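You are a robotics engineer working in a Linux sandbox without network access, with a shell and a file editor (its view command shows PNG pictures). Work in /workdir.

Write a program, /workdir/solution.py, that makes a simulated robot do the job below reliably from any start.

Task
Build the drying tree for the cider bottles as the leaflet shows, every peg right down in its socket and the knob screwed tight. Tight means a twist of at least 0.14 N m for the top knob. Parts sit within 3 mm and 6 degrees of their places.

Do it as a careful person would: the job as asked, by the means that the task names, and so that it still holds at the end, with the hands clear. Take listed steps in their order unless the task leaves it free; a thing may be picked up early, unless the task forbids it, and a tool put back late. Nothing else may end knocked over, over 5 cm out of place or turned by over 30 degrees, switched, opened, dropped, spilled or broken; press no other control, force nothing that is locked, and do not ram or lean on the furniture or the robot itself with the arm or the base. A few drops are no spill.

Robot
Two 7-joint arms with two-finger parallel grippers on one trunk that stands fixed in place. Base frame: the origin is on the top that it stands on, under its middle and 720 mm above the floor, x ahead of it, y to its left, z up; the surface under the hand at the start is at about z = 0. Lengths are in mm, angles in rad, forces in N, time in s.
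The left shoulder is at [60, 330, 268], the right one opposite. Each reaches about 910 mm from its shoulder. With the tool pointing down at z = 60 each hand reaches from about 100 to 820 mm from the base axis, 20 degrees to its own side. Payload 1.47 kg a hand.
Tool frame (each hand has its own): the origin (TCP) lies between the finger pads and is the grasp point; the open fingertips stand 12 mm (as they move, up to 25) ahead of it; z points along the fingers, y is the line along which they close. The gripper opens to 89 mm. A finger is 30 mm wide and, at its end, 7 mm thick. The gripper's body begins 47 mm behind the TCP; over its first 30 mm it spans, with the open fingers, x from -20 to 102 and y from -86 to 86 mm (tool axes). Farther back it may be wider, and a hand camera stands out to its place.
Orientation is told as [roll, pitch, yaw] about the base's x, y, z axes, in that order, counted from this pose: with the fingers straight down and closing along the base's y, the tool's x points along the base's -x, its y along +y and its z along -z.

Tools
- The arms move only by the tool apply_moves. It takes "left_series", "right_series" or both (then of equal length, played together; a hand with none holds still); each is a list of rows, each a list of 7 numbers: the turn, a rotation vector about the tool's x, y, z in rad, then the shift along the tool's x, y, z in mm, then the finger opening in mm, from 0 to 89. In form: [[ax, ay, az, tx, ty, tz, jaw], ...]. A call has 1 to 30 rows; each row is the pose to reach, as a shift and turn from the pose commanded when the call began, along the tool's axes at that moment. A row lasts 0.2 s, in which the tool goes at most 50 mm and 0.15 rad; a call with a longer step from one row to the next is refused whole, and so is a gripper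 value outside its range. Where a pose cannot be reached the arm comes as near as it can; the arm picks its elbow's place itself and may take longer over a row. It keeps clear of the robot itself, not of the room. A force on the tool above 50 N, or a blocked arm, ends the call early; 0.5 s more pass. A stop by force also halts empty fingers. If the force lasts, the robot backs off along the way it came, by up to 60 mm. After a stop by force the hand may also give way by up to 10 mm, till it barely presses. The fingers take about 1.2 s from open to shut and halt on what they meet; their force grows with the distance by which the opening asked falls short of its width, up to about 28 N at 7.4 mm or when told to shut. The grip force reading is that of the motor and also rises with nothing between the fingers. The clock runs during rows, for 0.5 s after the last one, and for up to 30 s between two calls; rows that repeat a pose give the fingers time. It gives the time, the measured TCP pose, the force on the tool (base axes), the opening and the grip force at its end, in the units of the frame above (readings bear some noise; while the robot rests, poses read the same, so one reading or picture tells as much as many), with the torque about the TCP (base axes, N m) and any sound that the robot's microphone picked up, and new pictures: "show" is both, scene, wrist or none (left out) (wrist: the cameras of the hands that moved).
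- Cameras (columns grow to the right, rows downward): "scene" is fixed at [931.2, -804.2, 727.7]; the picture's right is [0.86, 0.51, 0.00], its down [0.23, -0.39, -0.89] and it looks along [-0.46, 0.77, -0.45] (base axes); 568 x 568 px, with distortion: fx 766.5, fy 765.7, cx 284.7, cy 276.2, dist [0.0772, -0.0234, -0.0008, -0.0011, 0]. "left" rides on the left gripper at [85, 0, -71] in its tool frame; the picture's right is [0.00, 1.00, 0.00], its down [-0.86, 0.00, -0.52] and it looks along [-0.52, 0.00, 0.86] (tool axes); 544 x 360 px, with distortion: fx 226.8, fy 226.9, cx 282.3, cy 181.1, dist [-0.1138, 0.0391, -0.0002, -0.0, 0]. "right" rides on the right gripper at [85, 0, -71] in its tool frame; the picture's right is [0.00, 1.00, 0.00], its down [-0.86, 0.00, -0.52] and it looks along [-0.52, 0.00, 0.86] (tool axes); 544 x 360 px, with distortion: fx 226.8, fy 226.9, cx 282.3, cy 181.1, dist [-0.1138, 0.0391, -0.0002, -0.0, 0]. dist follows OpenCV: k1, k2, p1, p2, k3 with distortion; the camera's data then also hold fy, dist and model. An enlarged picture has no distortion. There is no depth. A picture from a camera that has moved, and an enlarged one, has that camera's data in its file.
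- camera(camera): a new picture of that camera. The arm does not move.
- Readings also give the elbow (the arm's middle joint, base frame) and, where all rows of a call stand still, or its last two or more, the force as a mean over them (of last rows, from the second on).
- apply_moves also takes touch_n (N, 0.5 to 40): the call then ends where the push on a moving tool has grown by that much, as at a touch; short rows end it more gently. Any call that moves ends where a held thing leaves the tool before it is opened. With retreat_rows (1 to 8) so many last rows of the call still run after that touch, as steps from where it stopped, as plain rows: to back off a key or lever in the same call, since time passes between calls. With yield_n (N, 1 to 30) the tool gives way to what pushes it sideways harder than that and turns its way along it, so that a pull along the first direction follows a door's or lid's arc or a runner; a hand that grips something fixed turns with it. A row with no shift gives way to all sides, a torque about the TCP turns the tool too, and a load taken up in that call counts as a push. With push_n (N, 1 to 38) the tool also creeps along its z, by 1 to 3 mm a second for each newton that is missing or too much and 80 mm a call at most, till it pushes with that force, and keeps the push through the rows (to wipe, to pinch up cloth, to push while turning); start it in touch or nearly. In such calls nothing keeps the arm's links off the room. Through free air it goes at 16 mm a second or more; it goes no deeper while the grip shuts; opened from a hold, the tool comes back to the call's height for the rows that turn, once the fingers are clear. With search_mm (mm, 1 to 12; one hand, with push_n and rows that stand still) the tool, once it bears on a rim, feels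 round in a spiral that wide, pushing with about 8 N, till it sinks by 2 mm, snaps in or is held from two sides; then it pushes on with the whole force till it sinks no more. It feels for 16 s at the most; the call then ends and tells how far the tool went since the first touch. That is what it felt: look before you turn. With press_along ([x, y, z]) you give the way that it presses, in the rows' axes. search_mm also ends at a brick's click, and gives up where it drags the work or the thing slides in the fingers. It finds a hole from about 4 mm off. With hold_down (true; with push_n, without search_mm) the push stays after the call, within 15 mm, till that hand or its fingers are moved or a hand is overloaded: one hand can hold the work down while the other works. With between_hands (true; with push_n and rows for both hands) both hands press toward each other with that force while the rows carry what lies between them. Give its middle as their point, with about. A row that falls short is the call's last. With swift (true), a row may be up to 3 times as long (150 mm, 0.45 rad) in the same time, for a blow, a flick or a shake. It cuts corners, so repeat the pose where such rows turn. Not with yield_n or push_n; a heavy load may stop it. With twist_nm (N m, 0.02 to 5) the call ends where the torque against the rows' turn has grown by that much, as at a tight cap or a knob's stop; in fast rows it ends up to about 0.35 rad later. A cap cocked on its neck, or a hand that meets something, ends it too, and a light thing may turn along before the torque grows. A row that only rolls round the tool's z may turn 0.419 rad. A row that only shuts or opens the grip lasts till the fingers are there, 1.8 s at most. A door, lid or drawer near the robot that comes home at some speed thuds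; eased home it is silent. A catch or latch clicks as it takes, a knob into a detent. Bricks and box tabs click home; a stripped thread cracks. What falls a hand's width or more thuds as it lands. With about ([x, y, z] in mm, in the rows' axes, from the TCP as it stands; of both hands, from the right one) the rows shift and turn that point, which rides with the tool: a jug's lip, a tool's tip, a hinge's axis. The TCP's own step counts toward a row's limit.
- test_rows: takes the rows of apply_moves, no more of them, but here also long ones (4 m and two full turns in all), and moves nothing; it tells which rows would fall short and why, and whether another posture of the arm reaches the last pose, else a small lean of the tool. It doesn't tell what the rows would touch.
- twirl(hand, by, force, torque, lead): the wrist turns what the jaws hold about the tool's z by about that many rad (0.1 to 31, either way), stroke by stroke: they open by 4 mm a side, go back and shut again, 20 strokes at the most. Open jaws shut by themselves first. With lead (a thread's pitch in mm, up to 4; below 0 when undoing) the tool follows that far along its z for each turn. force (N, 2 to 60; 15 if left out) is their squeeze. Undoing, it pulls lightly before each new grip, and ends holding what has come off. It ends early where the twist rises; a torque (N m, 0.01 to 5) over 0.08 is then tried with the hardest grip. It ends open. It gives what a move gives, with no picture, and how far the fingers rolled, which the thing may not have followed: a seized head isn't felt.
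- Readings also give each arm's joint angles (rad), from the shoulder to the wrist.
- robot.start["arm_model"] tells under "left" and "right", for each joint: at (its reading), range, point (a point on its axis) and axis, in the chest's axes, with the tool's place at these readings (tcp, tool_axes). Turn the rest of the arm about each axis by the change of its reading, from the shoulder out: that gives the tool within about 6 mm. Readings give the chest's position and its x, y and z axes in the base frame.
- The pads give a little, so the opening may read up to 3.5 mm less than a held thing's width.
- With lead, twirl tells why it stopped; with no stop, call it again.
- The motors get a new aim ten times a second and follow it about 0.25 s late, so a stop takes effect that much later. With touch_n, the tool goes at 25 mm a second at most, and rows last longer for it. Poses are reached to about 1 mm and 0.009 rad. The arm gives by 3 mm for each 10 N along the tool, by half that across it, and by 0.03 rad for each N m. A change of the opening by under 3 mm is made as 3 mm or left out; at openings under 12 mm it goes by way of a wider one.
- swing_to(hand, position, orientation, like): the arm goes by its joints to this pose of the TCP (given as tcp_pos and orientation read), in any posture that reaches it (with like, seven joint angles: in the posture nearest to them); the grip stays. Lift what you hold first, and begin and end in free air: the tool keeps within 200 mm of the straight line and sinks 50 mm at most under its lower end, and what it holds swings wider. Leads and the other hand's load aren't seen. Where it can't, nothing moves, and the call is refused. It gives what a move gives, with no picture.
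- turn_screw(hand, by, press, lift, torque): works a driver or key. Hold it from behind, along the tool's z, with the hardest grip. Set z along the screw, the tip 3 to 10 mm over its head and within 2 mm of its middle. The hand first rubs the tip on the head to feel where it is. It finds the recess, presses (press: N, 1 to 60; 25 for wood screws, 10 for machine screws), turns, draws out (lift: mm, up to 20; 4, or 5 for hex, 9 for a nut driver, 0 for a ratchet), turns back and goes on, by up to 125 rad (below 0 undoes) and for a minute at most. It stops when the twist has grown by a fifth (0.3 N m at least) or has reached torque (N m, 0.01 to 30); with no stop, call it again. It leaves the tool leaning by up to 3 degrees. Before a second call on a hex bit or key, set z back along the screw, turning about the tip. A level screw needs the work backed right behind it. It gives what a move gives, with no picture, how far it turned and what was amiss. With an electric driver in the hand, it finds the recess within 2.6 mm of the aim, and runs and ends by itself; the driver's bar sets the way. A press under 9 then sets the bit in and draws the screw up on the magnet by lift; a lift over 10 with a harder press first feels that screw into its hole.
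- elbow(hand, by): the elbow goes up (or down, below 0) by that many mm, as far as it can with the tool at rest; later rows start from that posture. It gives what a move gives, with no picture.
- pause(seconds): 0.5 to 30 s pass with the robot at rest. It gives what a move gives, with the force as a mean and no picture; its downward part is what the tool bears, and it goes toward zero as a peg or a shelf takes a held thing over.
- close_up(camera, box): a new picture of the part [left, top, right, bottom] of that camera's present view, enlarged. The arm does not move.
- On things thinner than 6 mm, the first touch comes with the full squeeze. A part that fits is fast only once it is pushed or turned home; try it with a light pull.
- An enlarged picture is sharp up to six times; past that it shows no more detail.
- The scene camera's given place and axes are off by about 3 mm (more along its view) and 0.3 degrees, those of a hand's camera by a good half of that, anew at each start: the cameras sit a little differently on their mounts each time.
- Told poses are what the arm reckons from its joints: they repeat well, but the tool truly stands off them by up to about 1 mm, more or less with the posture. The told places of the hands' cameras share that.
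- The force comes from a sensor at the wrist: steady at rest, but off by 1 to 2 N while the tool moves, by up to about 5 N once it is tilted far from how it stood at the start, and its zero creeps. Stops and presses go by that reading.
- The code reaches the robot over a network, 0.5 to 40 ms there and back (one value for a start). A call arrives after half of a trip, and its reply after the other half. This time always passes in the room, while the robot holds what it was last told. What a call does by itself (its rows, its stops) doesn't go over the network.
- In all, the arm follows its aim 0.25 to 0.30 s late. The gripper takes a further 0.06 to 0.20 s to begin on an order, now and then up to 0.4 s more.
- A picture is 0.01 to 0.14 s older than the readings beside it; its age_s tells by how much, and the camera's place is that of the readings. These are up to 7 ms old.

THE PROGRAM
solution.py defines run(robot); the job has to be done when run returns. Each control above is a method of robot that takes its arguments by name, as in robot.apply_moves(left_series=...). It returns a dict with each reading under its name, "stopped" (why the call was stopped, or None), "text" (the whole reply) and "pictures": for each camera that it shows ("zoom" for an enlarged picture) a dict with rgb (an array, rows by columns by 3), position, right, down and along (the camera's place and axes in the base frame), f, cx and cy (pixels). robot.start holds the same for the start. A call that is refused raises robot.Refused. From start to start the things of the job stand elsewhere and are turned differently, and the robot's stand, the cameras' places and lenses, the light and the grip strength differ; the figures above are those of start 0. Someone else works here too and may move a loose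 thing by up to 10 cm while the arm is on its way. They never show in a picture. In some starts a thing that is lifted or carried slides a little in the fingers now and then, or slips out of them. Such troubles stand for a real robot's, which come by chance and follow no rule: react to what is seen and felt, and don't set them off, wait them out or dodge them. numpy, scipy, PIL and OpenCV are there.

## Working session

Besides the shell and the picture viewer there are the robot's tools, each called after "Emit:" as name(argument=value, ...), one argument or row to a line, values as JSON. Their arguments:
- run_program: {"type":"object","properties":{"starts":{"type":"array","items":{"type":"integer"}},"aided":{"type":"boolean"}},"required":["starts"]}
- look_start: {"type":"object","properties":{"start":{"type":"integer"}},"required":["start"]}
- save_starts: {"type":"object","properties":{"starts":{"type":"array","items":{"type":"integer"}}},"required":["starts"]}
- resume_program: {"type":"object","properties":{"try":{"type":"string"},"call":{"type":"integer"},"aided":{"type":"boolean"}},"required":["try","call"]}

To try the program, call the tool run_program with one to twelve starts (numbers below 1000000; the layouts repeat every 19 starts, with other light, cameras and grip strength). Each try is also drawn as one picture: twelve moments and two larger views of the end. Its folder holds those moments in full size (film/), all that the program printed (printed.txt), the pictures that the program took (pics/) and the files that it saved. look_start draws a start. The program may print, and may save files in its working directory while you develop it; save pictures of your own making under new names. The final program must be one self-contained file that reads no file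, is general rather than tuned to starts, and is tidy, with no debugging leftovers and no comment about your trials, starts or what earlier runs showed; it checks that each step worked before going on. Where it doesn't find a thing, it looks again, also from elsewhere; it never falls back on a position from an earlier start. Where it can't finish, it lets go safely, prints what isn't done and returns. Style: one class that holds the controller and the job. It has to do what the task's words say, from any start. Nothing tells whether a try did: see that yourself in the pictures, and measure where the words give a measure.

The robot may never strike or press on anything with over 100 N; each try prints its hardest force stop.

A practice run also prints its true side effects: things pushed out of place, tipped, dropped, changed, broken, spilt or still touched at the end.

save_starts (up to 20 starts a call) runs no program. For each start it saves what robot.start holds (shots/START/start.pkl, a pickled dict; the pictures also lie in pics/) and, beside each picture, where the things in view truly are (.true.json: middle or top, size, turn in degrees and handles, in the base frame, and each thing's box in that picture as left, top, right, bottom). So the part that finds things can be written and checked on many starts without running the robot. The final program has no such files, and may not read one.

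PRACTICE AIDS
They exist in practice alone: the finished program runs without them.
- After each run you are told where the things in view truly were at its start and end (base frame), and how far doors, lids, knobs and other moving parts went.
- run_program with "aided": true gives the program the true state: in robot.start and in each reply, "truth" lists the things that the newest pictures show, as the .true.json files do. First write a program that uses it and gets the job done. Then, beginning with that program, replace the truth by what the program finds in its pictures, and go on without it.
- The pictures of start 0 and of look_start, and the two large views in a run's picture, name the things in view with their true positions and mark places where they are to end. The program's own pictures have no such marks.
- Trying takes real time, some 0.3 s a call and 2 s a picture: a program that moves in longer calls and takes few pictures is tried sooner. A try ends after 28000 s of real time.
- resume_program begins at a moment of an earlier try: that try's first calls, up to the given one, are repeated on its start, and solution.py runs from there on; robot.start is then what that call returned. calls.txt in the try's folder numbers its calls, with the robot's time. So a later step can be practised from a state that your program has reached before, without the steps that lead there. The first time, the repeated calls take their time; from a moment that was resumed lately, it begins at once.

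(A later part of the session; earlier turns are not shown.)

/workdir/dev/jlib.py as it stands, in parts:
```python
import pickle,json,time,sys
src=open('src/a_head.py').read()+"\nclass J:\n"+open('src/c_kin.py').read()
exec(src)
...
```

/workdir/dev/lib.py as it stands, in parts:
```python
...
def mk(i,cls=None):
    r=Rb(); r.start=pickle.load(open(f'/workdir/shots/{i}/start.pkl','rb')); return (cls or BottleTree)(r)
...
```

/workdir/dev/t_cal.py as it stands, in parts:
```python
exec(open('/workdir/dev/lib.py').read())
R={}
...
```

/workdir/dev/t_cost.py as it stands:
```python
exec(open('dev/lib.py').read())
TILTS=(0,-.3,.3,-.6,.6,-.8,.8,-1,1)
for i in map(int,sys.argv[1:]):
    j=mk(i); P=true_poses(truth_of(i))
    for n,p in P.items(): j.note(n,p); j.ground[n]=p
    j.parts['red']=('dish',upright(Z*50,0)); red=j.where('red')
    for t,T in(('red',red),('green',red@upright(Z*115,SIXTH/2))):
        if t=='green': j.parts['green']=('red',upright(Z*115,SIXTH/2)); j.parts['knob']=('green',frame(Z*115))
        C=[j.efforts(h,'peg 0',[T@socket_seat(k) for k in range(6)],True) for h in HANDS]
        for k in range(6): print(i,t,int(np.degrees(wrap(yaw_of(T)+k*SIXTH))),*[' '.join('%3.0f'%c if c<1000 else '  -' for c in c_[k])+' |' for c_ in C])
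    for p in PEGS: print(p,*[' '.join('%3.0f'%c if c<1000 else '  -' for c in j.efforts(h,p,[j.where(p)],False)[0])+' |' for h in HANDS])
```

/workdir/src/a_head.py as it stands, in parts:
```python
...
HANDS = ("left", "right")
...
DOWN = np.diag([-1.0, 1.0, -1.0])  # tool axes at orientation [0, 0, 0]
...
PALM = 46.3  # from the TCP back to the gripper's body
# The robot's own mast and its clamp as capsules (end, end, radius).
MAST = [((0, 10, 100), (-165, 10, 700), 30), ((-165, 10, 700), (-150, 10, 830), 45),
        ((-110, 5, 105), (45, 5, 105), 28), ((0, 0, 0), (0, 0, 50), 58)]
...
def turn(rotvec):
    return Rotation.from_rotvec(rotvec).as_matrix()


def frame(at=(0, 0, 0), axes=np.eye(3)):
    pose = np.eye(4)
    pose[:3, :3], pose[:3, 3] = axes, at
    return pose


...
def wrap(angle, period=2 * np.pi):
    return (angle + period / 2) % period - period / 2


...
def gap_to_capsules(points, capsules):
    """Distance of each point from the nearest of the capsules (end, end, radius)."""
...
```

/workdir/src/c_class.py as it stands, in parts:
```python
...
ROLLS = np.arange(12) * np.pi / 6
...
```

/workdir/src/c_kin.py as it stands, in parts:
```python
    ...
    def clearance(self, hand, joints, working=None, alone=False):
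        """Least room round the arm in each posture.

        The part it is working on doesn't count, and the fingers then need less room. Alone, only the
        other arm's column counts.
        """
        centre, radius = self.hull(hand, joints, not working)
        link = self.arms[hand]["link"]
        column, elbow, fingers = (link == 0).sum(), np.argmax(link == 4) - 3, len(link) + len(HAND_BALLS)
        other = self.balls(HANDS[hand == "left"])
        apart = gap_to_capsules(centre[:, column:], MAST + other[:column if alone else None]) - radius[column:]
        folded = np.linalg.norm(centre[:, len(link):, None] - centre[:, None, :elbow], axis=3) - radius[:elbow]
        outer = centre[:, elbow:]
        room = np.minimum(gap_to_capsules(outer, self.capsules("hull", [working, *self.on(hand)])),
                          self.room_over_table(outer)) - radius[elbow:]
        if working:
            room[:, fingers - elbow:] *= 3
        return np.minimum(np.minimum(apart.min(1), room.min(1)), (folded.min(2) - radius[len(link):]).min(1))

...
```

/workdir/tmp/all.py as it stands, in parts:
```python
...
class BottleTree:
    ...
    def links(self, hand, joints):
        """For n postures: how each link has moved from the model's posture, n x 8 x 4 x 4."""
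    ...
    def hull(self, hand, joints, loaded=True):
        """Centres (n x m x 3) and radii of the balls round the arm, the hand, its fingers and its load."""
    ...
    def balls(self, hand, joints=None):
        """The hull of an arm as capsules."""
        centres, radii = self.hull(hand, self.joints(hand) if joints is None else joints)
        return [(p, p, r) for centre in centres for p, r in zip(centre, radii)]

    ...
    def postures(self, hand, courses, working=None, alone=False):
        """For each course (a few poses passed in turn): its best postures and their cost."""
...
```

```bash
cd /workdir && cat > dev/t_self.py <<'E'
exec(open('/workdir/dev/lib.py').read())
j=mk(13); out=pickle.load(open('runs/016_start13/tr.pkl','rb')); import collections
print(collections.Counter(o['m'][1] if o['m'] else None for o in out))
R=[]
for o in out:
    if not o['m'] or 'body' not in o['m'][1]: continue
    h=o['h']; j.jaw[h]=30; k=int(o['m'][0])-1; f=k-float(o['m'][2])/o['step']; a=int(np.floor(f)); q=o['Q'][a]+(f-a)*(o['Q'][min(a+1,29)]-o['Q'][a])
    c,r=j.hull(h,q); c=c[0]; link=j.arms[h]['link']; column,elbow=(link==0).sum(),np.argmax(link==4)-3
    oh=HANDS[h=='left']; other=j.balls(oh,o['other'])
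    F=np.linalg.norm(c[len(link):,None]-c[None,:elbow],axis=2)-r[:elbow]-r[len(link):,None]; i1,i2=np.unravel_index(F.argmin(),F.shape)
    M=gap_to_capsules(c[column:],MAST)-r[column:]; O=gap_to_capsules(c[column:],other)-r[column:]
    w=np.argmin([F.min(),M.min(),O.min()]); R.append((['fold','mast','other'][w],round(min(F.min(),M.min(),O.min())),[(i1,i2),M.argmin()+column-len(link),O.argmin()+column-len(link)][w]))
for w in('fold','mast','other'): print(w,' '.join(f"{r[1]}:{tuple(map(int,r[2])) if w=='fold' else r[2]}".replace(' ','') for r in sorted((r for r in R if r[0]==w),key=lambda r:r[1])))
E
OMP_NUM_THREADS=1 python dev/t_self.py
```

```text
Counter({"the arm would meet the robot's body": 182, 'the arm would meet the other arm': 68, None: 29, 'joint 2, 4 at its end (1 is at the shoulder)': 3, 'the arm is stretched': 2, 'joint 4 at its end (1 is at the shoulder)': 1, 'joint 2 at its end (1 is at the shoulder)': 1, 'joint 4, 7 at its end (1 is at the shoulder)': 1, 'joint 2, 7 at its end (1 is at the shoulder)': 1})
fold -6:(13,6) -6:(4,6) -5:(4,6) -4:(9,6) 1:(4,5) 2:(4,6) 3:(14,6) 4:(9,4) 4:(4,4) 5:(12,6) 5:(13,4) 6:(4,6) 6:(9,4) 6:(13,5) 7:(4,6) 8:(4,5) 8:(13,4) 9:(1,5) 9:(13,4) 9:(9,5) 10:(14,5) 10:(12,5) 10:(13,4) 10:(1,5) 11:(4,6) 11:(4,6) 11:(12,5) 11:(4,6) 11:(9,4) 12:(4,5) 12:(4,5) 12:(15,5) 12:(9,4) 12:(4,5) 12:(13,4) 12:(13,5) 12:(13,4) 12:(9,5) 12:(10,5) 13:(14,5) 13:(3,5) 13:(13,5) 13:(6,5) 13:(13,5) 13:(4,5) 13:(9,6) 14:(4,5) 14:(9,5) 14:(4,5) 14:(14,5) 14:(4,5) 14:(13,4) 15:(9,5) 15:(9,6) 15:(4,5) 15:(6,4) 15:(10,5) 15:(6,5) 16:(15,5) 16:(13,5) 16:(4,5) 16:(13,5) 16:(13,6) 16:(9,5) 17:(4,5) 17:(13,5) 17:(13,5) 17:(6,4) 17:(6,5) 17:(9,3) 18:(12,5) 18:(13,5) 18:(4,5) 18:(13,5) 18:(11,5) 19:(4,5) 19:(9,5) 19:(11,3) 19:(13,5) 19:(11,4) 19:(9,4) 20:(13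,6) 20:(9,5) 20:(6,5) 20:(13,4) 20:(3,5) 20:(11,3) 21:(12,5) 21:(15,5) 21:(3,5) 21:(6,5) 21:(15,3) 21:(11,5) 21:(11,3) 22:(13,4) 22:(6,5) 22:(1,5) 22:(11,2) 22:(12,5) 23:(12,4) 23:(11,5) 23:(9,5) 23:(9,5) 23:(12,4) 23:(16,5) 23:(15,3) 23:(15,5) 24:(6,5) 24:(6,5) 24:(1,5) 24:(9,5) 24:(9,5) 25:(12,5) 25:(6,5) 25:(15,5) 25:(11,4) 25:(9,5) 26:(12,5) 26:(16,5) 26:(1,6) 28:(12,5) 28:(6,5) 28:(11,3) 30:(1,5) 30:(16,5) 30:(16,5) 31:(6,5) 32:(12,5) 48:(1,5) 54:(4,5) 89:(7,5) 89:(8,5)
mast -42:-2 -34:12 -32:-2 -26:-1 -24:15 -23:-1 -21:-1 -20:13 -20:4 -19:4 -19:9 -18:8 -18:-2 -17:9 -17:13 -16:4 -16:11 -15:15 -14:1 -14:8 -13:13 -13:3 -13:12 -12:11 -12:4 -12:11 -12:12 -11:11 -10:13 -10:12 -10:4 -10:6 -10:9 -9:13 -9:9 -8:16 -8:6 -7:16 -7:3 -6:4 -6:4 -6:8 -5:12 -4:11 -3:15 2:15
other -3:8 29:3 64:8 67:7
```

```bash
cd /workdir && cat >> dev/t_self.py <<'E'
def fold(h,q):
    c,r=j.hull(h,q); c=c[0]; link=j.arms[h]['link']; elbow=np.argmax(link==4)-3
    F=np.linalg.norm(c[len(link):,None]-c[None,:elbow],axis=2)-r[:elbow]-r[len(link):,None]; i1,i2=np.unravel_index(F.argmin(),F.shape)
    m=j.links(h,q)[0,1]; d=(c[len(link)+i1]-j.arms[h]['point'][0]); ax=m[:3,:3]@j.arms[h]['axis'][1]*j.arms[h]['side']
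    return round(F.min()),int(i1),int(i2),round(np.degrees(wrap(np.arctan2(d[1],d[0])-np.arctan2(ax[1],ax[0])))*j.arms[h]['side']),round(d[2])
j.jaw['left']=24; print(fold('left',np.array([-0.805,-0.86,0.052,2.951,0.302,1.681,-0.548])))
L=[]
for o in out:
    if not o['m'] or 'body' not in o['m'][1]: continue
    h=o['h']; j.jaw[h]=30; k=int(o['m'][0])-1; f=k-float(o['m'][2])/o['step']; a=int(np.floor(f)); q=o['Q'][a]+(f-a)*(o['Q'][min(a+1,29)]-o['Q'][a])
    r=fold(h,q)
    if r[0]<40: L.append((r[3],r[4],r[0],r[1],h[0]))
print(' '.join('%d,%d:%d(%d%s)'%l for l in sorted(L)))
E
OMP_NUM_THREADS=1 python dev/t_self.py | tail -2
```

```text
(23, 11, 3, -47, -123)
-141,40:18(4l) -140,-15:26(12r) -138,18:17(4l) -135,22:25(9r) -133,-3:18(12l) -130,-46:12(13r) -130,1:28(12l) -129,-46:8(13l) -128,45:10(14l) -127,2:23(9l) -126,-44:23(12l) -125,-119:28(11r) -125,20:24(9r) -124,18:24(9r) -122,-46:4(9l) -120,-57:12(9l) -120,-12:25(12l) -118,67:24(6l) -117,33:30(16r) -115,-24:13(13r) -114,4:23(15r) -113,-53:12(13r) -113,17:30(16r) -112,-84:21(11r) -110,-18:23(11l) -110,8:32(12r) -110,44:12(10r) -109,-64:23(12r) -109,35:24(6l) -108,0:25(15r) -108,8:23(9r) -107,-41:17(6l) -107,42:10(1r) -106,-28:19(9r) -106,5:21(11r) -105,-23:19(13r) -105,8:26(16r) -105,24:18(13l) -105,31:25(6l) -105,49:13(4r) -102,-113:23(15r) -102,9:20(9l) -101,4:22(1l) -101,23:16(13r) -101,38:15(4r) -101,70:13(6l) -100,-10:19(9l) -100,4:21(15r) -100,5:18(13l) -100,6:16(4l) -100,15:17(6r) -100,30:23(16r) -100,33:15(10r) -99,49:12(4l) -98,9:18(11l) -98,21:9(9r) -98,25:19(4l) -98,39:22(12r) -97,-88:19(11l) -97,-4:22(6l) -97,21:14(9l) -97,26:13(3l) -96,-52:19(11r) -96,-29:10(13r) -96,-10:28(6l) -95,-47:15(6r) -94,-146:22(11l) -93,-44:25(11r) -93,70:20(3r) -92,10:14(4r) -91,-114:20(11r) -91,-60:14(13r) -91,-3:14(4l) -91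,2:12(4r) -91,23:16(9r) -91,36:12(13r) -90,-16:21(6r) -90,0:20(6l) -90,14:14(14r) -89,-27:11(9r) -89,-23:17(13l) -89,50:13(14l) -89,70:15(6r) -88,-107:21(15r) -88,-7:17(13l) -87,-17:15(9l) -86,45:30(1l) -84,-6:21(12l) -84,18:14(4r) -82,-89:17(9r) -82,-41:5(13r) -82,27:31(6r) -82,59:6(13r) -80,-6:12(9r) -80,15:11(12l) -80,26:9(1l) -79,-17:12(15l) -77,31:24(1l) -76,13:21(3r) -76,58:8(4l) -74,-34:4(4r) -74,51:26(1r) -73,9:10(12l) -73,23:16(15l) -72,3:16(13l) -71,-37:6(9l) -71,-30:20(13r) -70,-46:9(13r) -69,46:13(13l) -68,-13:16(13r) -66,80:12(4l) -65,-75:22(13l) -63,-18:20(13l) -62,12:11(4l) -61,6:13(9r) -59,-2:11(4r) -59,64:1(4r) -58,42:11(4l) -55,23:15(9l) -54,8:7(4l) -53,62:6(4l) -51,-4:-6(13l) -49,38:-4(9r) -47,-8:-5(4r) -42,3:3(14l) -40,47:-6(4r) -31,5:5(12l) -25,56:2(4l)
```

```bash
cd /workdir && python - <<'E'
p='src/c_kin.py'; s=open(p).read()
a="""centre[:, None, :elbow], axis=3) - radius[:elbow]
"""
assert a in s
s=s.replace(a,"""centre[:, None, :elbow], axis=3)
        folded -= radius[:elbow] + SELF_MARGIN
""")
open(p,'w').write(s)
p='src/a_head.py'; s=open(p).read()
s=s.replace("""# The robot's own mast""","""SELF_MARGIN = 23.0  # what the robot keeps between a hand and its own arm
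# The robot's own mast""")
open(p,'w').write(s)
E
export OMP_NUM_THREADS=1; python dev/t_cost.py 13 0 | grep -v "^peg"
```

```text
13 red -59   0   2   2   3   3   4   4   5   5 |   0   2   2   3   3   4   4   6   6 |
13 red 0   0   2   2   3   3   4   4   5   5 |   -   -   2   3   3   4   4   6   6 |
13 red 59   0   2   2   3   3   4   4   5   5 |   -   -   -   -   -   -   -   -   5 |
13 red 120   -   4   8   4   6   5   6   7   7 |   -   -   -   -   -  10   8   -   7 |
13 red -180   -   -   -   -   -   -   -   -   - |   -   -   -   -   -   8   -   -   - |
13 red -120   2   2   2   3   3   4   4   5   5 |   2   2   3   3   4   4   5   6   6 |
13 green -29   0   2   2   3   3   4   4   5   5 |   0   2   2   3   3   4   5   6   6 |
13 green 30   0   2   2   3   3   4   4   5   5 |   -   -   -   -   -   -   -   6   5 |
13 green 90   0   2   2   3   3   4   4   5   5 |   -   -   -   -   -   -   -   -   - |
13 green 150   -   -   -   8   -   -   -   -   - |   -   -   -   -   -   -   -   -   9 |
13 green -150   2   2   4   3   4   6   6   8   8 |   0   2   2   4   3   4   4   6   6 |
13 green -90   0   2   2   3   3   4   4   5   5 |   0   2   2   3   3   4   5   5   6 |
0 red -160   -   3   4   3   4   4   5   5   5 |   0   2   2   4   3   6   4   6   6 |
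0 red -100   0   2   2   3   3   4   4   5   5 |   3   2   3   3   5   4   6   5   6 |
0 red -40   0   2   2   3   3   4   4   5   5 |   0   2   2   4   3   5   4   6   6 |
0 red 19   0   2   2   3   3   4   4   5   5 |   -   -   -   4   3   4   4   6   5 |
0 red 79   1   2   2   3   3   4   4   5   5 |   -   -   -   -   -   8   4   -   5 |
0 red 139   -   -   -   -   -   6   -   6  12 |   -   4   -   5   5   8   6   8   6 |
0 green -130   0   2   2   3   3   4   4   5   5 |   1   2   2   3   3   4   5   5   6 |
0 green -70   0   2   2   3   3   4   4   5   5 |   0   2   2   3   3   4   5   6   6 |
0 green -10   0   2   2   3   3   4   4   5   5 |   -   2   2   4   3   5   4   6   6 |
0 green 49   0   2   2   3   3   4   4   5   5 |   -   -   -   -   -   -   -   -   6 |
0 green 109   1   2   2   3   3   4   4   5   6 |   -   -   -   -   -   5   4   6   5 |
0 green 169   6   3   5   4   5   4   5   5   6 |   0   2   2   4   3   5   5   8   7 |
```

```bash
cd /workdir && sed -i "s/j.parts\['red'\]=('dish',upright(Z\*50,0))/j.parts['red']=SEATS['red']/" dev/t_cost.py; export OMP_NUM_THREADS=1; python dev/t_cost.py 13 0 | grep -v "^peg"
```

```text
13 red -29   0   2   2   3   3   4   4   5   5 |   0   2   2   3   3   5   4   6   6 |
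13 red 30   0   2   2   3   3   4   4   5   5 |   -   -   -   -   -   5   4   6   5 |
13 red 90   1   2   2   3   3   4   4   5   5 |   -   -   -   -   -   -   -   -   5 |
13 red 150   -   -   -   -   -   -   -   -   - |   -   -   -   -   -   -   -   -   - |
13 red -150   -   6   -   5   8   6   8   8   9 |   1   2   2   4   3   5   4   6   6 |
13 red -90   0   2   2   3   3   4   4   5   5 |   2   2   2   3   4   4   5   5   6 |
13 green 0   0   2   2   3   3   4   4   5   5 |   -   -   -   4   3   5   4   6   6 |
13 green 59   0   2   2   3   3   4   4   5   5 |   -   -   -   -   -   -   -   -   - |
13 green 119   2   2   3   3   4   5   5   7   7 |   -   -   -   -   -   6   5   9   6 |
13 green -180   -   -   -   -   -   -   -   -   - |   -   5   -   6   -   8   8  10   8 |
13 green -120   0   2   2   3   3   4   4   5   5 |   1   2   2   3   3   4   5   5   6 |
13 green -60   0   2   2   3   3   4   4   5   5 |   0   2   2   3   3   4   5   6   6 |
0 red -130   1   2   2   3   3   4   4   5   5 |   2   2   2   3   4   4   5   6   6 |
0 red -70   0   2   2   3   3   4   4   5   5 |   0   2   2   3   3   4   4   6   6 |
0 red -10   0   2   2   3   3   4   4   5   5 |   -   2   2   4   3   5   4   6   6 |
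0 red 49   0   2   2   3   3   4   4   5   5 |   -   -   -   -   -   8   4   6   5 |
0 red 109   -   3   4   4   4   4   5   5   5 |   -   -   -   6   3   9   4   -   6 |
0 red 169   -   -   -   6   -   6   -   6  12 |   -   4   -   4   5   5   6   7   7 |
0 green -100   0   2   2   3   3   4   4   5   5 |   1   2   2   3   4   4   5   5   7 |
0 green -40   0   2   2   3   3   4   4   5   5 |   0   2   2   3   3   5   5   6   6 |
0 green 19   0   2   2   3   3   4   4   5   5 |   -   -   -   8   5   5   4   6   5 |
0 green 80   0   2   2   3   3   4   4   5   5 |   -   -   -   -   -   -   -   -   6 |
0 green 139   -   5   -   4   6   4   6   5   8 |   -   3   2   6   3   6   4   7   6 |
0 green -160   1   2   2   3   3   4   4   5   5 |   0   2   2   3   3   5   5   6   6 |
```

```bash
cd /workdir && ls runs/013_start2/*.pkl | tr '\n' ' '; grep -n "put_\|short" runs/013_start2/log.txt | uniq -f1 | tr '\n' ';' | cut -c1-1800; echo; grep -h "twirl\|twir" runs/013_start2/log.txt runs/013_start10/log.txt | cut -c1-520
```

```text
runs/013_start2/state044.pkl runs/013_start2/state066.pkl runs/013_start2/state095.pkl runs/013_start2/state124.pkl runs/013_start2/state156.pkl runs/013_start2/state185.pkl runs/013_start2/state214.pkl runs/013_start2/state243.pkl runs/013_start2/state264.pkl runs/013_start2/state290.pkl runs/013_start2/state315.pkl runs/013_start2/state343.pkl runs/013_start2/state372.pkl runs/013_start2/state401.pkl runs/013_start2/state428.pkl 54:44 t=57.9 put_tier red;83:  short -0.1;90:66 t=91.8 put_peg red;123:  short -0.1;134:95 t=140.5 put_peg red;169:  short 3.0;180:124 t=191.2 put_peg red;217:  short -0.2;228:156 t=245.5 put_peg red;261:  short 19.0;272:185 t=290.5 put_peg red;305:  short 18.7;316:214 t=334.7 put_peg red;349:  short 1.8;360:243 t=379.0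 put_tier green;387:  short 0.4;394:264 t=407.2 put_knob;422:  short 8.9;431:290 t=594.3 put_peg green;460:  short -0.4;471:315 t=634.9 put_peg green;504:  short -1.4;515:343 t=680.0 put_peg green;548:  short -0.1;559:372 t=724.8 put_peg green;592:  short 0.8;603:401 t=766.1 put_peg green;634:  short 0.4;645:428 t=805.7 put_peg green;676:  short 1.0;

  285 501.3 twirl l {'by': 20, 'force': 20, 'torque': 0.22, 'lead': 1.5} [341.4, 106.8, 322.9] [0.0, -0.005, -1.564] F [-0.2, 0.0, -0.4] w 54.3 0.2 ['the left forearm leant on something, up to 13 N', 'fingers rolled: 19.722', 'strokes: 7']
  286 566.2 twirl l {'by': 20, 'force': 20, 'torque': 0.22, 'lead': 1.5} [341.6, 107.8, 320.2] [-0.012, -0.019, -1.394] F [-0.2, 0.1, -0.2] w 54.3 0.1 ['the left forearm leant on something, up to 8 N', 'fingers rolled: 15.533', 'strokes: 6']
  287 591.6 twirl l {'by': 20, 'force': 20, 'torque': 0.22, 'lead': 1.5} [342.6, 108.5, 320.2] [-0.016, 0.007, 0.108] F [-0.3, 0.3, -0.6] w 54.3 0.0 ['fingers rolled: 2.443', 'strokes: 3', 'stopped: the twist at the wrist rose to the torque asked for']
  296 522.2 twirl l {'by': 20, 'force': 20, 'torque': 0.22, 'lead': 1.5} [426.3, 74.8, 321.7] [0.002, 0.0, -0.063] F [-0.3, 0.1, -0.2] w 54.5 0.1 ['fingers rolled: 18.5', 'strokes: 7']
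  297 587.2 twirl l {'by': 20, 'force': 20, 'torque': 0.22, 'lead': 1.5} [425.0, 75.6, 317.9] [0.0, 0.005, -0.064] F [-0.2, 0.1, 0.1] w 54.5 0.1 ['fingers rolled: 15.708', 'strokes: 6']
  298 623.5 twirl l {'by': 20, 'force': 20, 'torque': 0.22, 'lead': 1.5} [425.4, 75.2, 316.9] [-0.007, -0.002, -2.805] F [-0.7, 0.1, -0.1] w 54.5 0.2 ['fingers rolled: 3.718', 'strokes: 4', 'stopped: the twist at the wrist rose to the torque asked for']
```

```bash
cd /workdir && grep -h "leant\|bump\|struck\|sound\|thud" runs/01[0-3]*/log.txt | cut -c1-200 | head; sed -n '/put_knob/,/put_peg/p' runs/013_start2/log.txt | cut -c1-200; ls runs/013_start2/film runs/013_start2/pics | head -30; python - <<'E'
exec(open('/workdir/dev/lib.py').read())
j=mk(2); j.__dict__.update(pickle.load(open('runs/013_start2/state290.pkl','rb')))
for h in HANDS:
    C=[[frame((341,107,323),turn(Z*r)@DOWN)] for r in ROLLS]; q,c=j.postures(h,C,'knob',True); print(h,c.round(1)); print(q[c.argmin()])
E
```

```text
  285 501.3 twirl l {'by': 20, 'force': 20, 'torque': 0.22, 'lead': 1.5} [341.4, 106.8, 322.9] [0.0, -0.005, -1.564] F [-0.2, 0.0, -0.4] w 54.3 0.2 ['the left forearm leant on something, up to 13 N', 
  286 566.2 twirl l {'by': 20, 'force': 20, 'torque': 0.22, 'lead': 1.5} [341.6, 107.8, 320.2] [-0.012, -0.019, -1.394] F [-0.2, 0.1, -0.2] w 54.3 0.1 ['the left forearm leant on something, up to 8 N'
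264 t=407.2 put_knob
264 t=407.2 fetch left knob 0.0
  265 409.3 apply l  [340.2, 108.7, 350.1] [-0.005, -0.002, 2.211] F [0.3, 0.1, -0.1] w 70.5 0.0 
  266 411.2 swing l  [508.7, 179.0, 401.4] [-0.16, 0.18, 2.396] F [0.0, 0.1, 0.0] w 70.5 0.0 
  267 413.2 swing l  [643.8, 280.7, 312.7] [-0.091, 0.195, 2.778] F [0.0, 0.2, -0.3] w 70.5 0.1 
  268 414.6 swing l  [693.7, 365.4, 123.8] [0.002, 0.0, -3.13] F [0.0, -0.2, 0.2] w 70.5 0.1 
  travel left cost 0.2 posture off 0.01
  269 416.3 apply l  [693.7, 365.8, 123.5] [0.0, 0.002, -3.13] F [0.2, 0.6, -0.1] w 70.5 0.0 
  270 measure knob True share 0.88 [693.7  367.25   0.16] yaw -14.0 moved [-0.1   1.59 -0.26] err [-1.29  0.25  0.16] yaw 0.0 tilt 0.0/0
  271 417.6 apply l  [694.1, 367.5, 82.6] [0.002, -0.002, -3.121] F [0.1, 0.1, -0.1] w 70.5 0.0 
  272 measure knob True share 0.89 [693.93 366.85  -0.01] yaw -14.1 moved [ 0.23 -0.4  -0.17] err [-1.05 -0.15 -0.01] yaw -0.1 tilt 0.1/0
  273 418.4 apply l  [694.4, 366.7, 78.5] [-0.009, -0.002, -3.129] F [0.2, 0.3, 0.2] w 70.5 0.1 
  274 421.0 apply l {'touch_n': 6} [693.3, 366.6, 37.7] [0.0, -0.002, -3.121] F [0.2, 0.2, -0.1] w 70.5 0.1 
  275 422.8 apply l  [693.3, 366.5, 37.9] [0.0, -0.002, -3.121] F [0.2, 0.2, 0.2] w 36.5 27.9 
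  276 424.1 apply l  [693.6, 366.7, 73.2] [0.0, -0.002, -3.121] F [-0.2, 0.1, -0.6] w 36.5 28.0 
  277 425.7 apply l  [693.4, 366.8, 178.2] [0.0, -0.002, -3.121] F [0.1, 0.4, -0.4] w 36.5 27.7 
277 t=425.7 bring left knob green
  278 427.8 swing l  [338.7, 107.6, 363.0] [0.0, 0.002, 2.478] F [0.2, 0.2, -0.5] w 36.5 27.9 
  travel left cost 0.8 posture off 0.0
  279 428.7 apply l  [340.6, 107.7, 363.3] [0.007, -0.005, 2.47] F [0.2, 0.1, -0.5] w 36.5 27.3 
  280 load knob True shares [0.82 0.82] slid [ 0.55  0.9  -0.04] [ 0.02 -0.18 -0.07] err [-1.19  0.22 -0.58] yaw 0.4 tilt 0.6/1
  280 measure green True share 0.87 [340.45 107.22 165.34] yaw -53.5 moved [0.5  0.07 0.02] err [-1.62  0.18 -0.16] yaw -0.5 tilt 0.1/0
  281 430.2 apply l  [339.8, 108.6, 336.3] [-0.004, 0.006, 2.48] F [0.0, 0.1, -0.3] w 36.5 28.3 
  282 load knob True shares [0.8 0.8] slid [-0.09 -0.22  0.16] [-0.12 -0.14  0.1 ] err [-1.66  0.39  0.27] yaw -0.2 tilt 0.2/0
  282 measure green True share 0.88 [340.57 107.33 165.12] yaw -53.5 moved [ 0.12  0.11 -0.22] err [-1.55  0.3  -0.38] yaw -0.5 tilt 0.1/0
  283 431.6 apply l  [339.7, 108.6, 336.3] [-0.004, 0.004, 2.47] F [0.1, 0.0, -0.5] w 36.5 27.8 
283 t=431.6 lower left knob 4
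  284 433.7 apply l {'touch_n': 4} [339.7, 108.8, 327.1] [-0.002, 0.004, 2.472] F [-0.1, 0.2, 0.3] w 36.5 28.1 ['stopped in row 8 (left hand): TOUCH']
  short 8.9
  285 501.3 twirl l {'by': 20, 'force': 20, 'torque': 0.22, 'lead': 1.5} [341.4, 106.8, 322.9] [0.0, -0.005, -1.564] F [-0.2, 0.0, -0.4] w 54.3 0.2 ['the left forearm leant on something, up to 13 N', 
  286 566.2 twirl l {'by': 20, 'force': 20, 'torque': 0.22, 'lead': 1.5} [341.6, 107.8, 320.2] [-0.012, -0.019, -1.394] F [-0.2, 0.1, -0.2] w 54.3 0.1 ['the left forearm leant on something, up to 8 N'
  287 591.6 twirl l {'by': 20, 'force': 20, 'torque': 0.22, 'lead': 1.5} [342.6, 108.5, 320.2] [-0.016, 0.007, 0.108] F [-0.3, 0.3, -0.6] w 54.3 0.0 ['fingers rolled: 2.443', 'strokes: 3', 'stopped: t
287 t=591.6 release left knob green
  288 592.9 apply l  [342.6, 108.5, 320.2] [-0.016, 0.007, 0.108] F [-0.2, 0.1, -0.6] w 70.5 0.0 
  289 594.3 apply l  [342.1, 109.5, 405.4] [-0.018, 0.007, 0.108] F [-0.1, 0.1, -0.7] w 70.5 0.0 
  290 measure knob True share 0.91 [340.44 107.56 279.76] yaw -59.1 moved [ 0.1   0.27 -0.36] err [-1.52  0.55 -0.24] yaw -0.1 tilt 0.1/0
290 t=594.3 find
290 t=594.3 put_peg green
runs/013_start2/film:
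00_0s.png
01_19s.png
02_58s.png
03_81s.png
04_129s.png
05_165s.png
06_234s.png
07_296s.png
08_411s.png
09_599s.png
10_781s.png
11_847s.png

runs/013_start2/pics:
000_left.json
000_left.png
000_right.json
000_right.png
000_scene.json
000_scene.png
001_left.json
001_left.png
002_zoom.json
002_zoom.png
003_zoom.json
003_zoom.png
004_zoom.json
004_zoom.png
005_zoom.json
left [3.4 3.3 3.2 3.1 3.  3.  3.1 3.2 3.3 3.3 3.6 3.9]
[[ 0.67 -0.41  0.    2.17  0.    1.38 -0.38]]
right [1010.2 1010.7 2013.8 1010.4 1010.  1010.  1010.  1009.9 1009.9 1009.9 1009.9 1010. ]
[[ 1.    0.14  0.    1.6   0.    1.4  -1.09]]
```

```bash
cd /workdir && ls -la . dev src && wc -l src/*.py dev/*.py && cat dev/build.sh
```

```text
.:
total 112
drwxr-xr-x 10 agent agent  4096 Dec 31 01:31 .
drwxr-xr-x 22 root  root   4096 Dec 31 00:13 ..
drwxr-xr-x  2 agent agent  4096 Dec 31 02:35 __pycache__
drwxr-xr-x  2 agent agent  4096 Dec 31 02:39 dev
drwxr-xr-x  2 agent agent  4096 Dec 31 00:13 pics
drwxr-xr-x 23 agent agent  4096 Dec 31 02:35 runs
drwxr-xr-x 21 agent agent  4096 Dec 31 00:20 shots
-rw-r--r--  1 agent agent 68660 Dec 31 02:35 solution.py
drwxr-xr-x  2 agent agent  4096 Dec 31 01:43 src
drwxr-xr-x  3 agent agent  4096 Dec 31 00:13 start0
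drwxr-xr-x  2 agent agent  4096 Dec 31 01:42 tmp

dev:
total 164
drwxr-xr-x  2 agent agent 4096 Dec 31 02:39 .
drwxr-xr-x 10 agent agent 4096 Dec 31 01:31 ..
-rw-r--r--  1 agent agent 2535 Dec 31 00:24 base.py
-rwxr-xr-x  1 agent agent  320 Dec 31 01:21 build.sh
-rw-r--r--  1 agent agent 1603 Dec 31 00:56 col.py
-rw-r--r--  1 agent agent 1269 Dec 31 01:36 collect.py
-rw-r--r--  1 agent agent 4895 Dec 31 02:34 dbg.py
-rw-r--r--  1 agent agent 1739 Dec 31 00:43 dbg0.py
-rw-r--r--  1 agent agent 1437 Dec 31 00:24 e1.py
-rw-r--r--  1 agent agent 1050 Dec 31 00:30 e2.py
-rw-r--r--  1 agent agent 5810 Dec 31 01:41 fit4.py
-rw-r--r--  1 agent agent 2776 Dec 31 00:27 fit_geo.py
-rw-r--r--  1 agent agent 2800 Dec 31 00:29 fit_geo2.py
-rw-r--r--  1 agent agent 3784 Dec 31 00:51 fit_geo3.py
-rw-r--r--  1 agent agent  211 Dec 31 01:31 full.py
-rw-r--r--  1 agent agent 1125 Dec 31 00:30 grid.py
-rw-r--r--  1 agent agent  504 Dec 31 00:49 jlib.py
-rw-r--r--  1 agent agent 1561 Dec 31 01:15 lib.py
-rw-r--r--  1 agent agent  740 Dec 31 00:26 mont.py
-rw-r--r--  1 agent agent  560 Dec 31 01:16 ov.py
-rw-r--r--  1 agent agent 5564 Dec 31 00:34 p1.py
-rw-r--r--  1 agent agent  387 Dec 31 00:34 p1_init.py
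-rw-r--r--  1 agent agent  463 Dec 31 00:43 p2.py
-rw-r--r--  1 agent agent 1958 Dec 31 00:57 p3.py
-rw-r--r--  1 agent agent 1411 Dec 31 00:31 pole.py
-rw-r--r--  1 agent agent 1949 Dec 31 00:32 reach.py
-rw-r--r--  1 agent agent 1838 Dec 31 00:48 reach2.py
-rw-r--r--  1 agent agent 1524 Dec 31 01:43 t_cal.py
-rw-r--r--  1 agent agent  668 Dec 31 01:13 t_coarse.py
-rw-r--r--  1 agent agent  804 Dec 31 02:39 t_cost.py
-rw-r--r--  1 agent agent 1608 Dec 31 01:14 t_fit.py
-rw-r--r--  1 agent agent  620 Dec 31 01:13 t_member.py
-rw-r--r--  1 agent agent 2376 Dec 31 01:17 t_plan.py
-rw-r--r--  1 agent agent 2117 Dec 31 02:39 t_self.py
-rw-r--r--  1 agent agent  718 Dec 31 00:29 top.py
-rw-r--r--  1 agent agent 3451 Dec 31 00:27 vis0.py
-rw-r--r--  1 agent agent  492 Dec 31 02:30 x1.py
-rw-r--r--  1 agent agent 1492 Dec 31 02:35 x2.py

src:
total 92
drwxr-xr-x  2 agent agent  4096 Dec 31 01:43 .
drwxr-xr-x 10 agent agent  4096 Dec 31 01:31 ..
-rw-r--r--  1 agent agent  5031 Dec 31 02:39 a_head.py
-rw-r--r--  1 agent agent 14155 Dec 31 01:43 b_shapes.py
-rw-r--r--  1 agent agent  4331 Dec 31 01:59 c_class.py
-rw-r--r--  1 agent agent  8317 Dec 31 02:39 c_kin.py
-rw-r--r--  1 agent agent  6743 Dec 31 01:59 d_move.py
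-rw-r--r--  1 agent agent 10639 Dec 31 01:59 e_see.py
-rw-r--r--  1 agent agent 13161 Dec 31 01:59 f_job.py
-rw-r--r--  1 agent agent    48 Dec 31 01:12 z_run.py
   142 src/a_head.py
   264 src/b_shapes.py
    86 src/c_class.py
   129 src/c_kin.py
   120 src/d_move.py
   190 src/e_see.py
   243 src/f_job.py
     4 src/z_run.py
    47 dev/base.py
    31 dev/col.py
    18 dev/collect.py
    64 dev/dbg.py
    24 dev/dbg0.py
    30 dev/e1.py
    20 dev/e2.py
    71 dev/fit4.py
    46 dev/fit_geo.py
    44 dev/fit_geo2.py
    60 dev/fit_geo3.py
     5 dev/full.py
    17 dev/grid.py
     9 dev/jlib.py
    29 dev/lib.py
    16 dev/mont.py
    11 dev/ov.py
    66 dev/p1.py
    11 dev/p1_init.py
     8 dev/p2.py
    29 dev/p3.py
    17 dev/pole.py
    33 dev/reach.py
    34 dev/reach2.py
    24 dev/t_cal.py
    14 dev/t_coarse.py
    11 dev/t_cost.py
    21 dev/t_fit.py
     8 dev/t_member.py
    38 dev/t_plan.py
    26 dev/t_self.py
    12 dev/top.py
    59 dev/vis0.py
     7 dev/x1.py
    21 dev/x2.py
  2159 total
#!/bin/bash
# build.sh [dbg]  -> solution.py
cd /workdir
if [ -n "$1" ]; then cat src/{a_head,b_shapes,c_class,c_kin,d_move,e_see,f_job}.py dev/dbg.py dev/$1.py > solution.py
else cat src/{a_head,b_shapes,c_class,c_kin,d_move,e_see,f_job,z_run}.py > solution.py; fi
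python -m py_compile solution.py && wc -l solution.py
```

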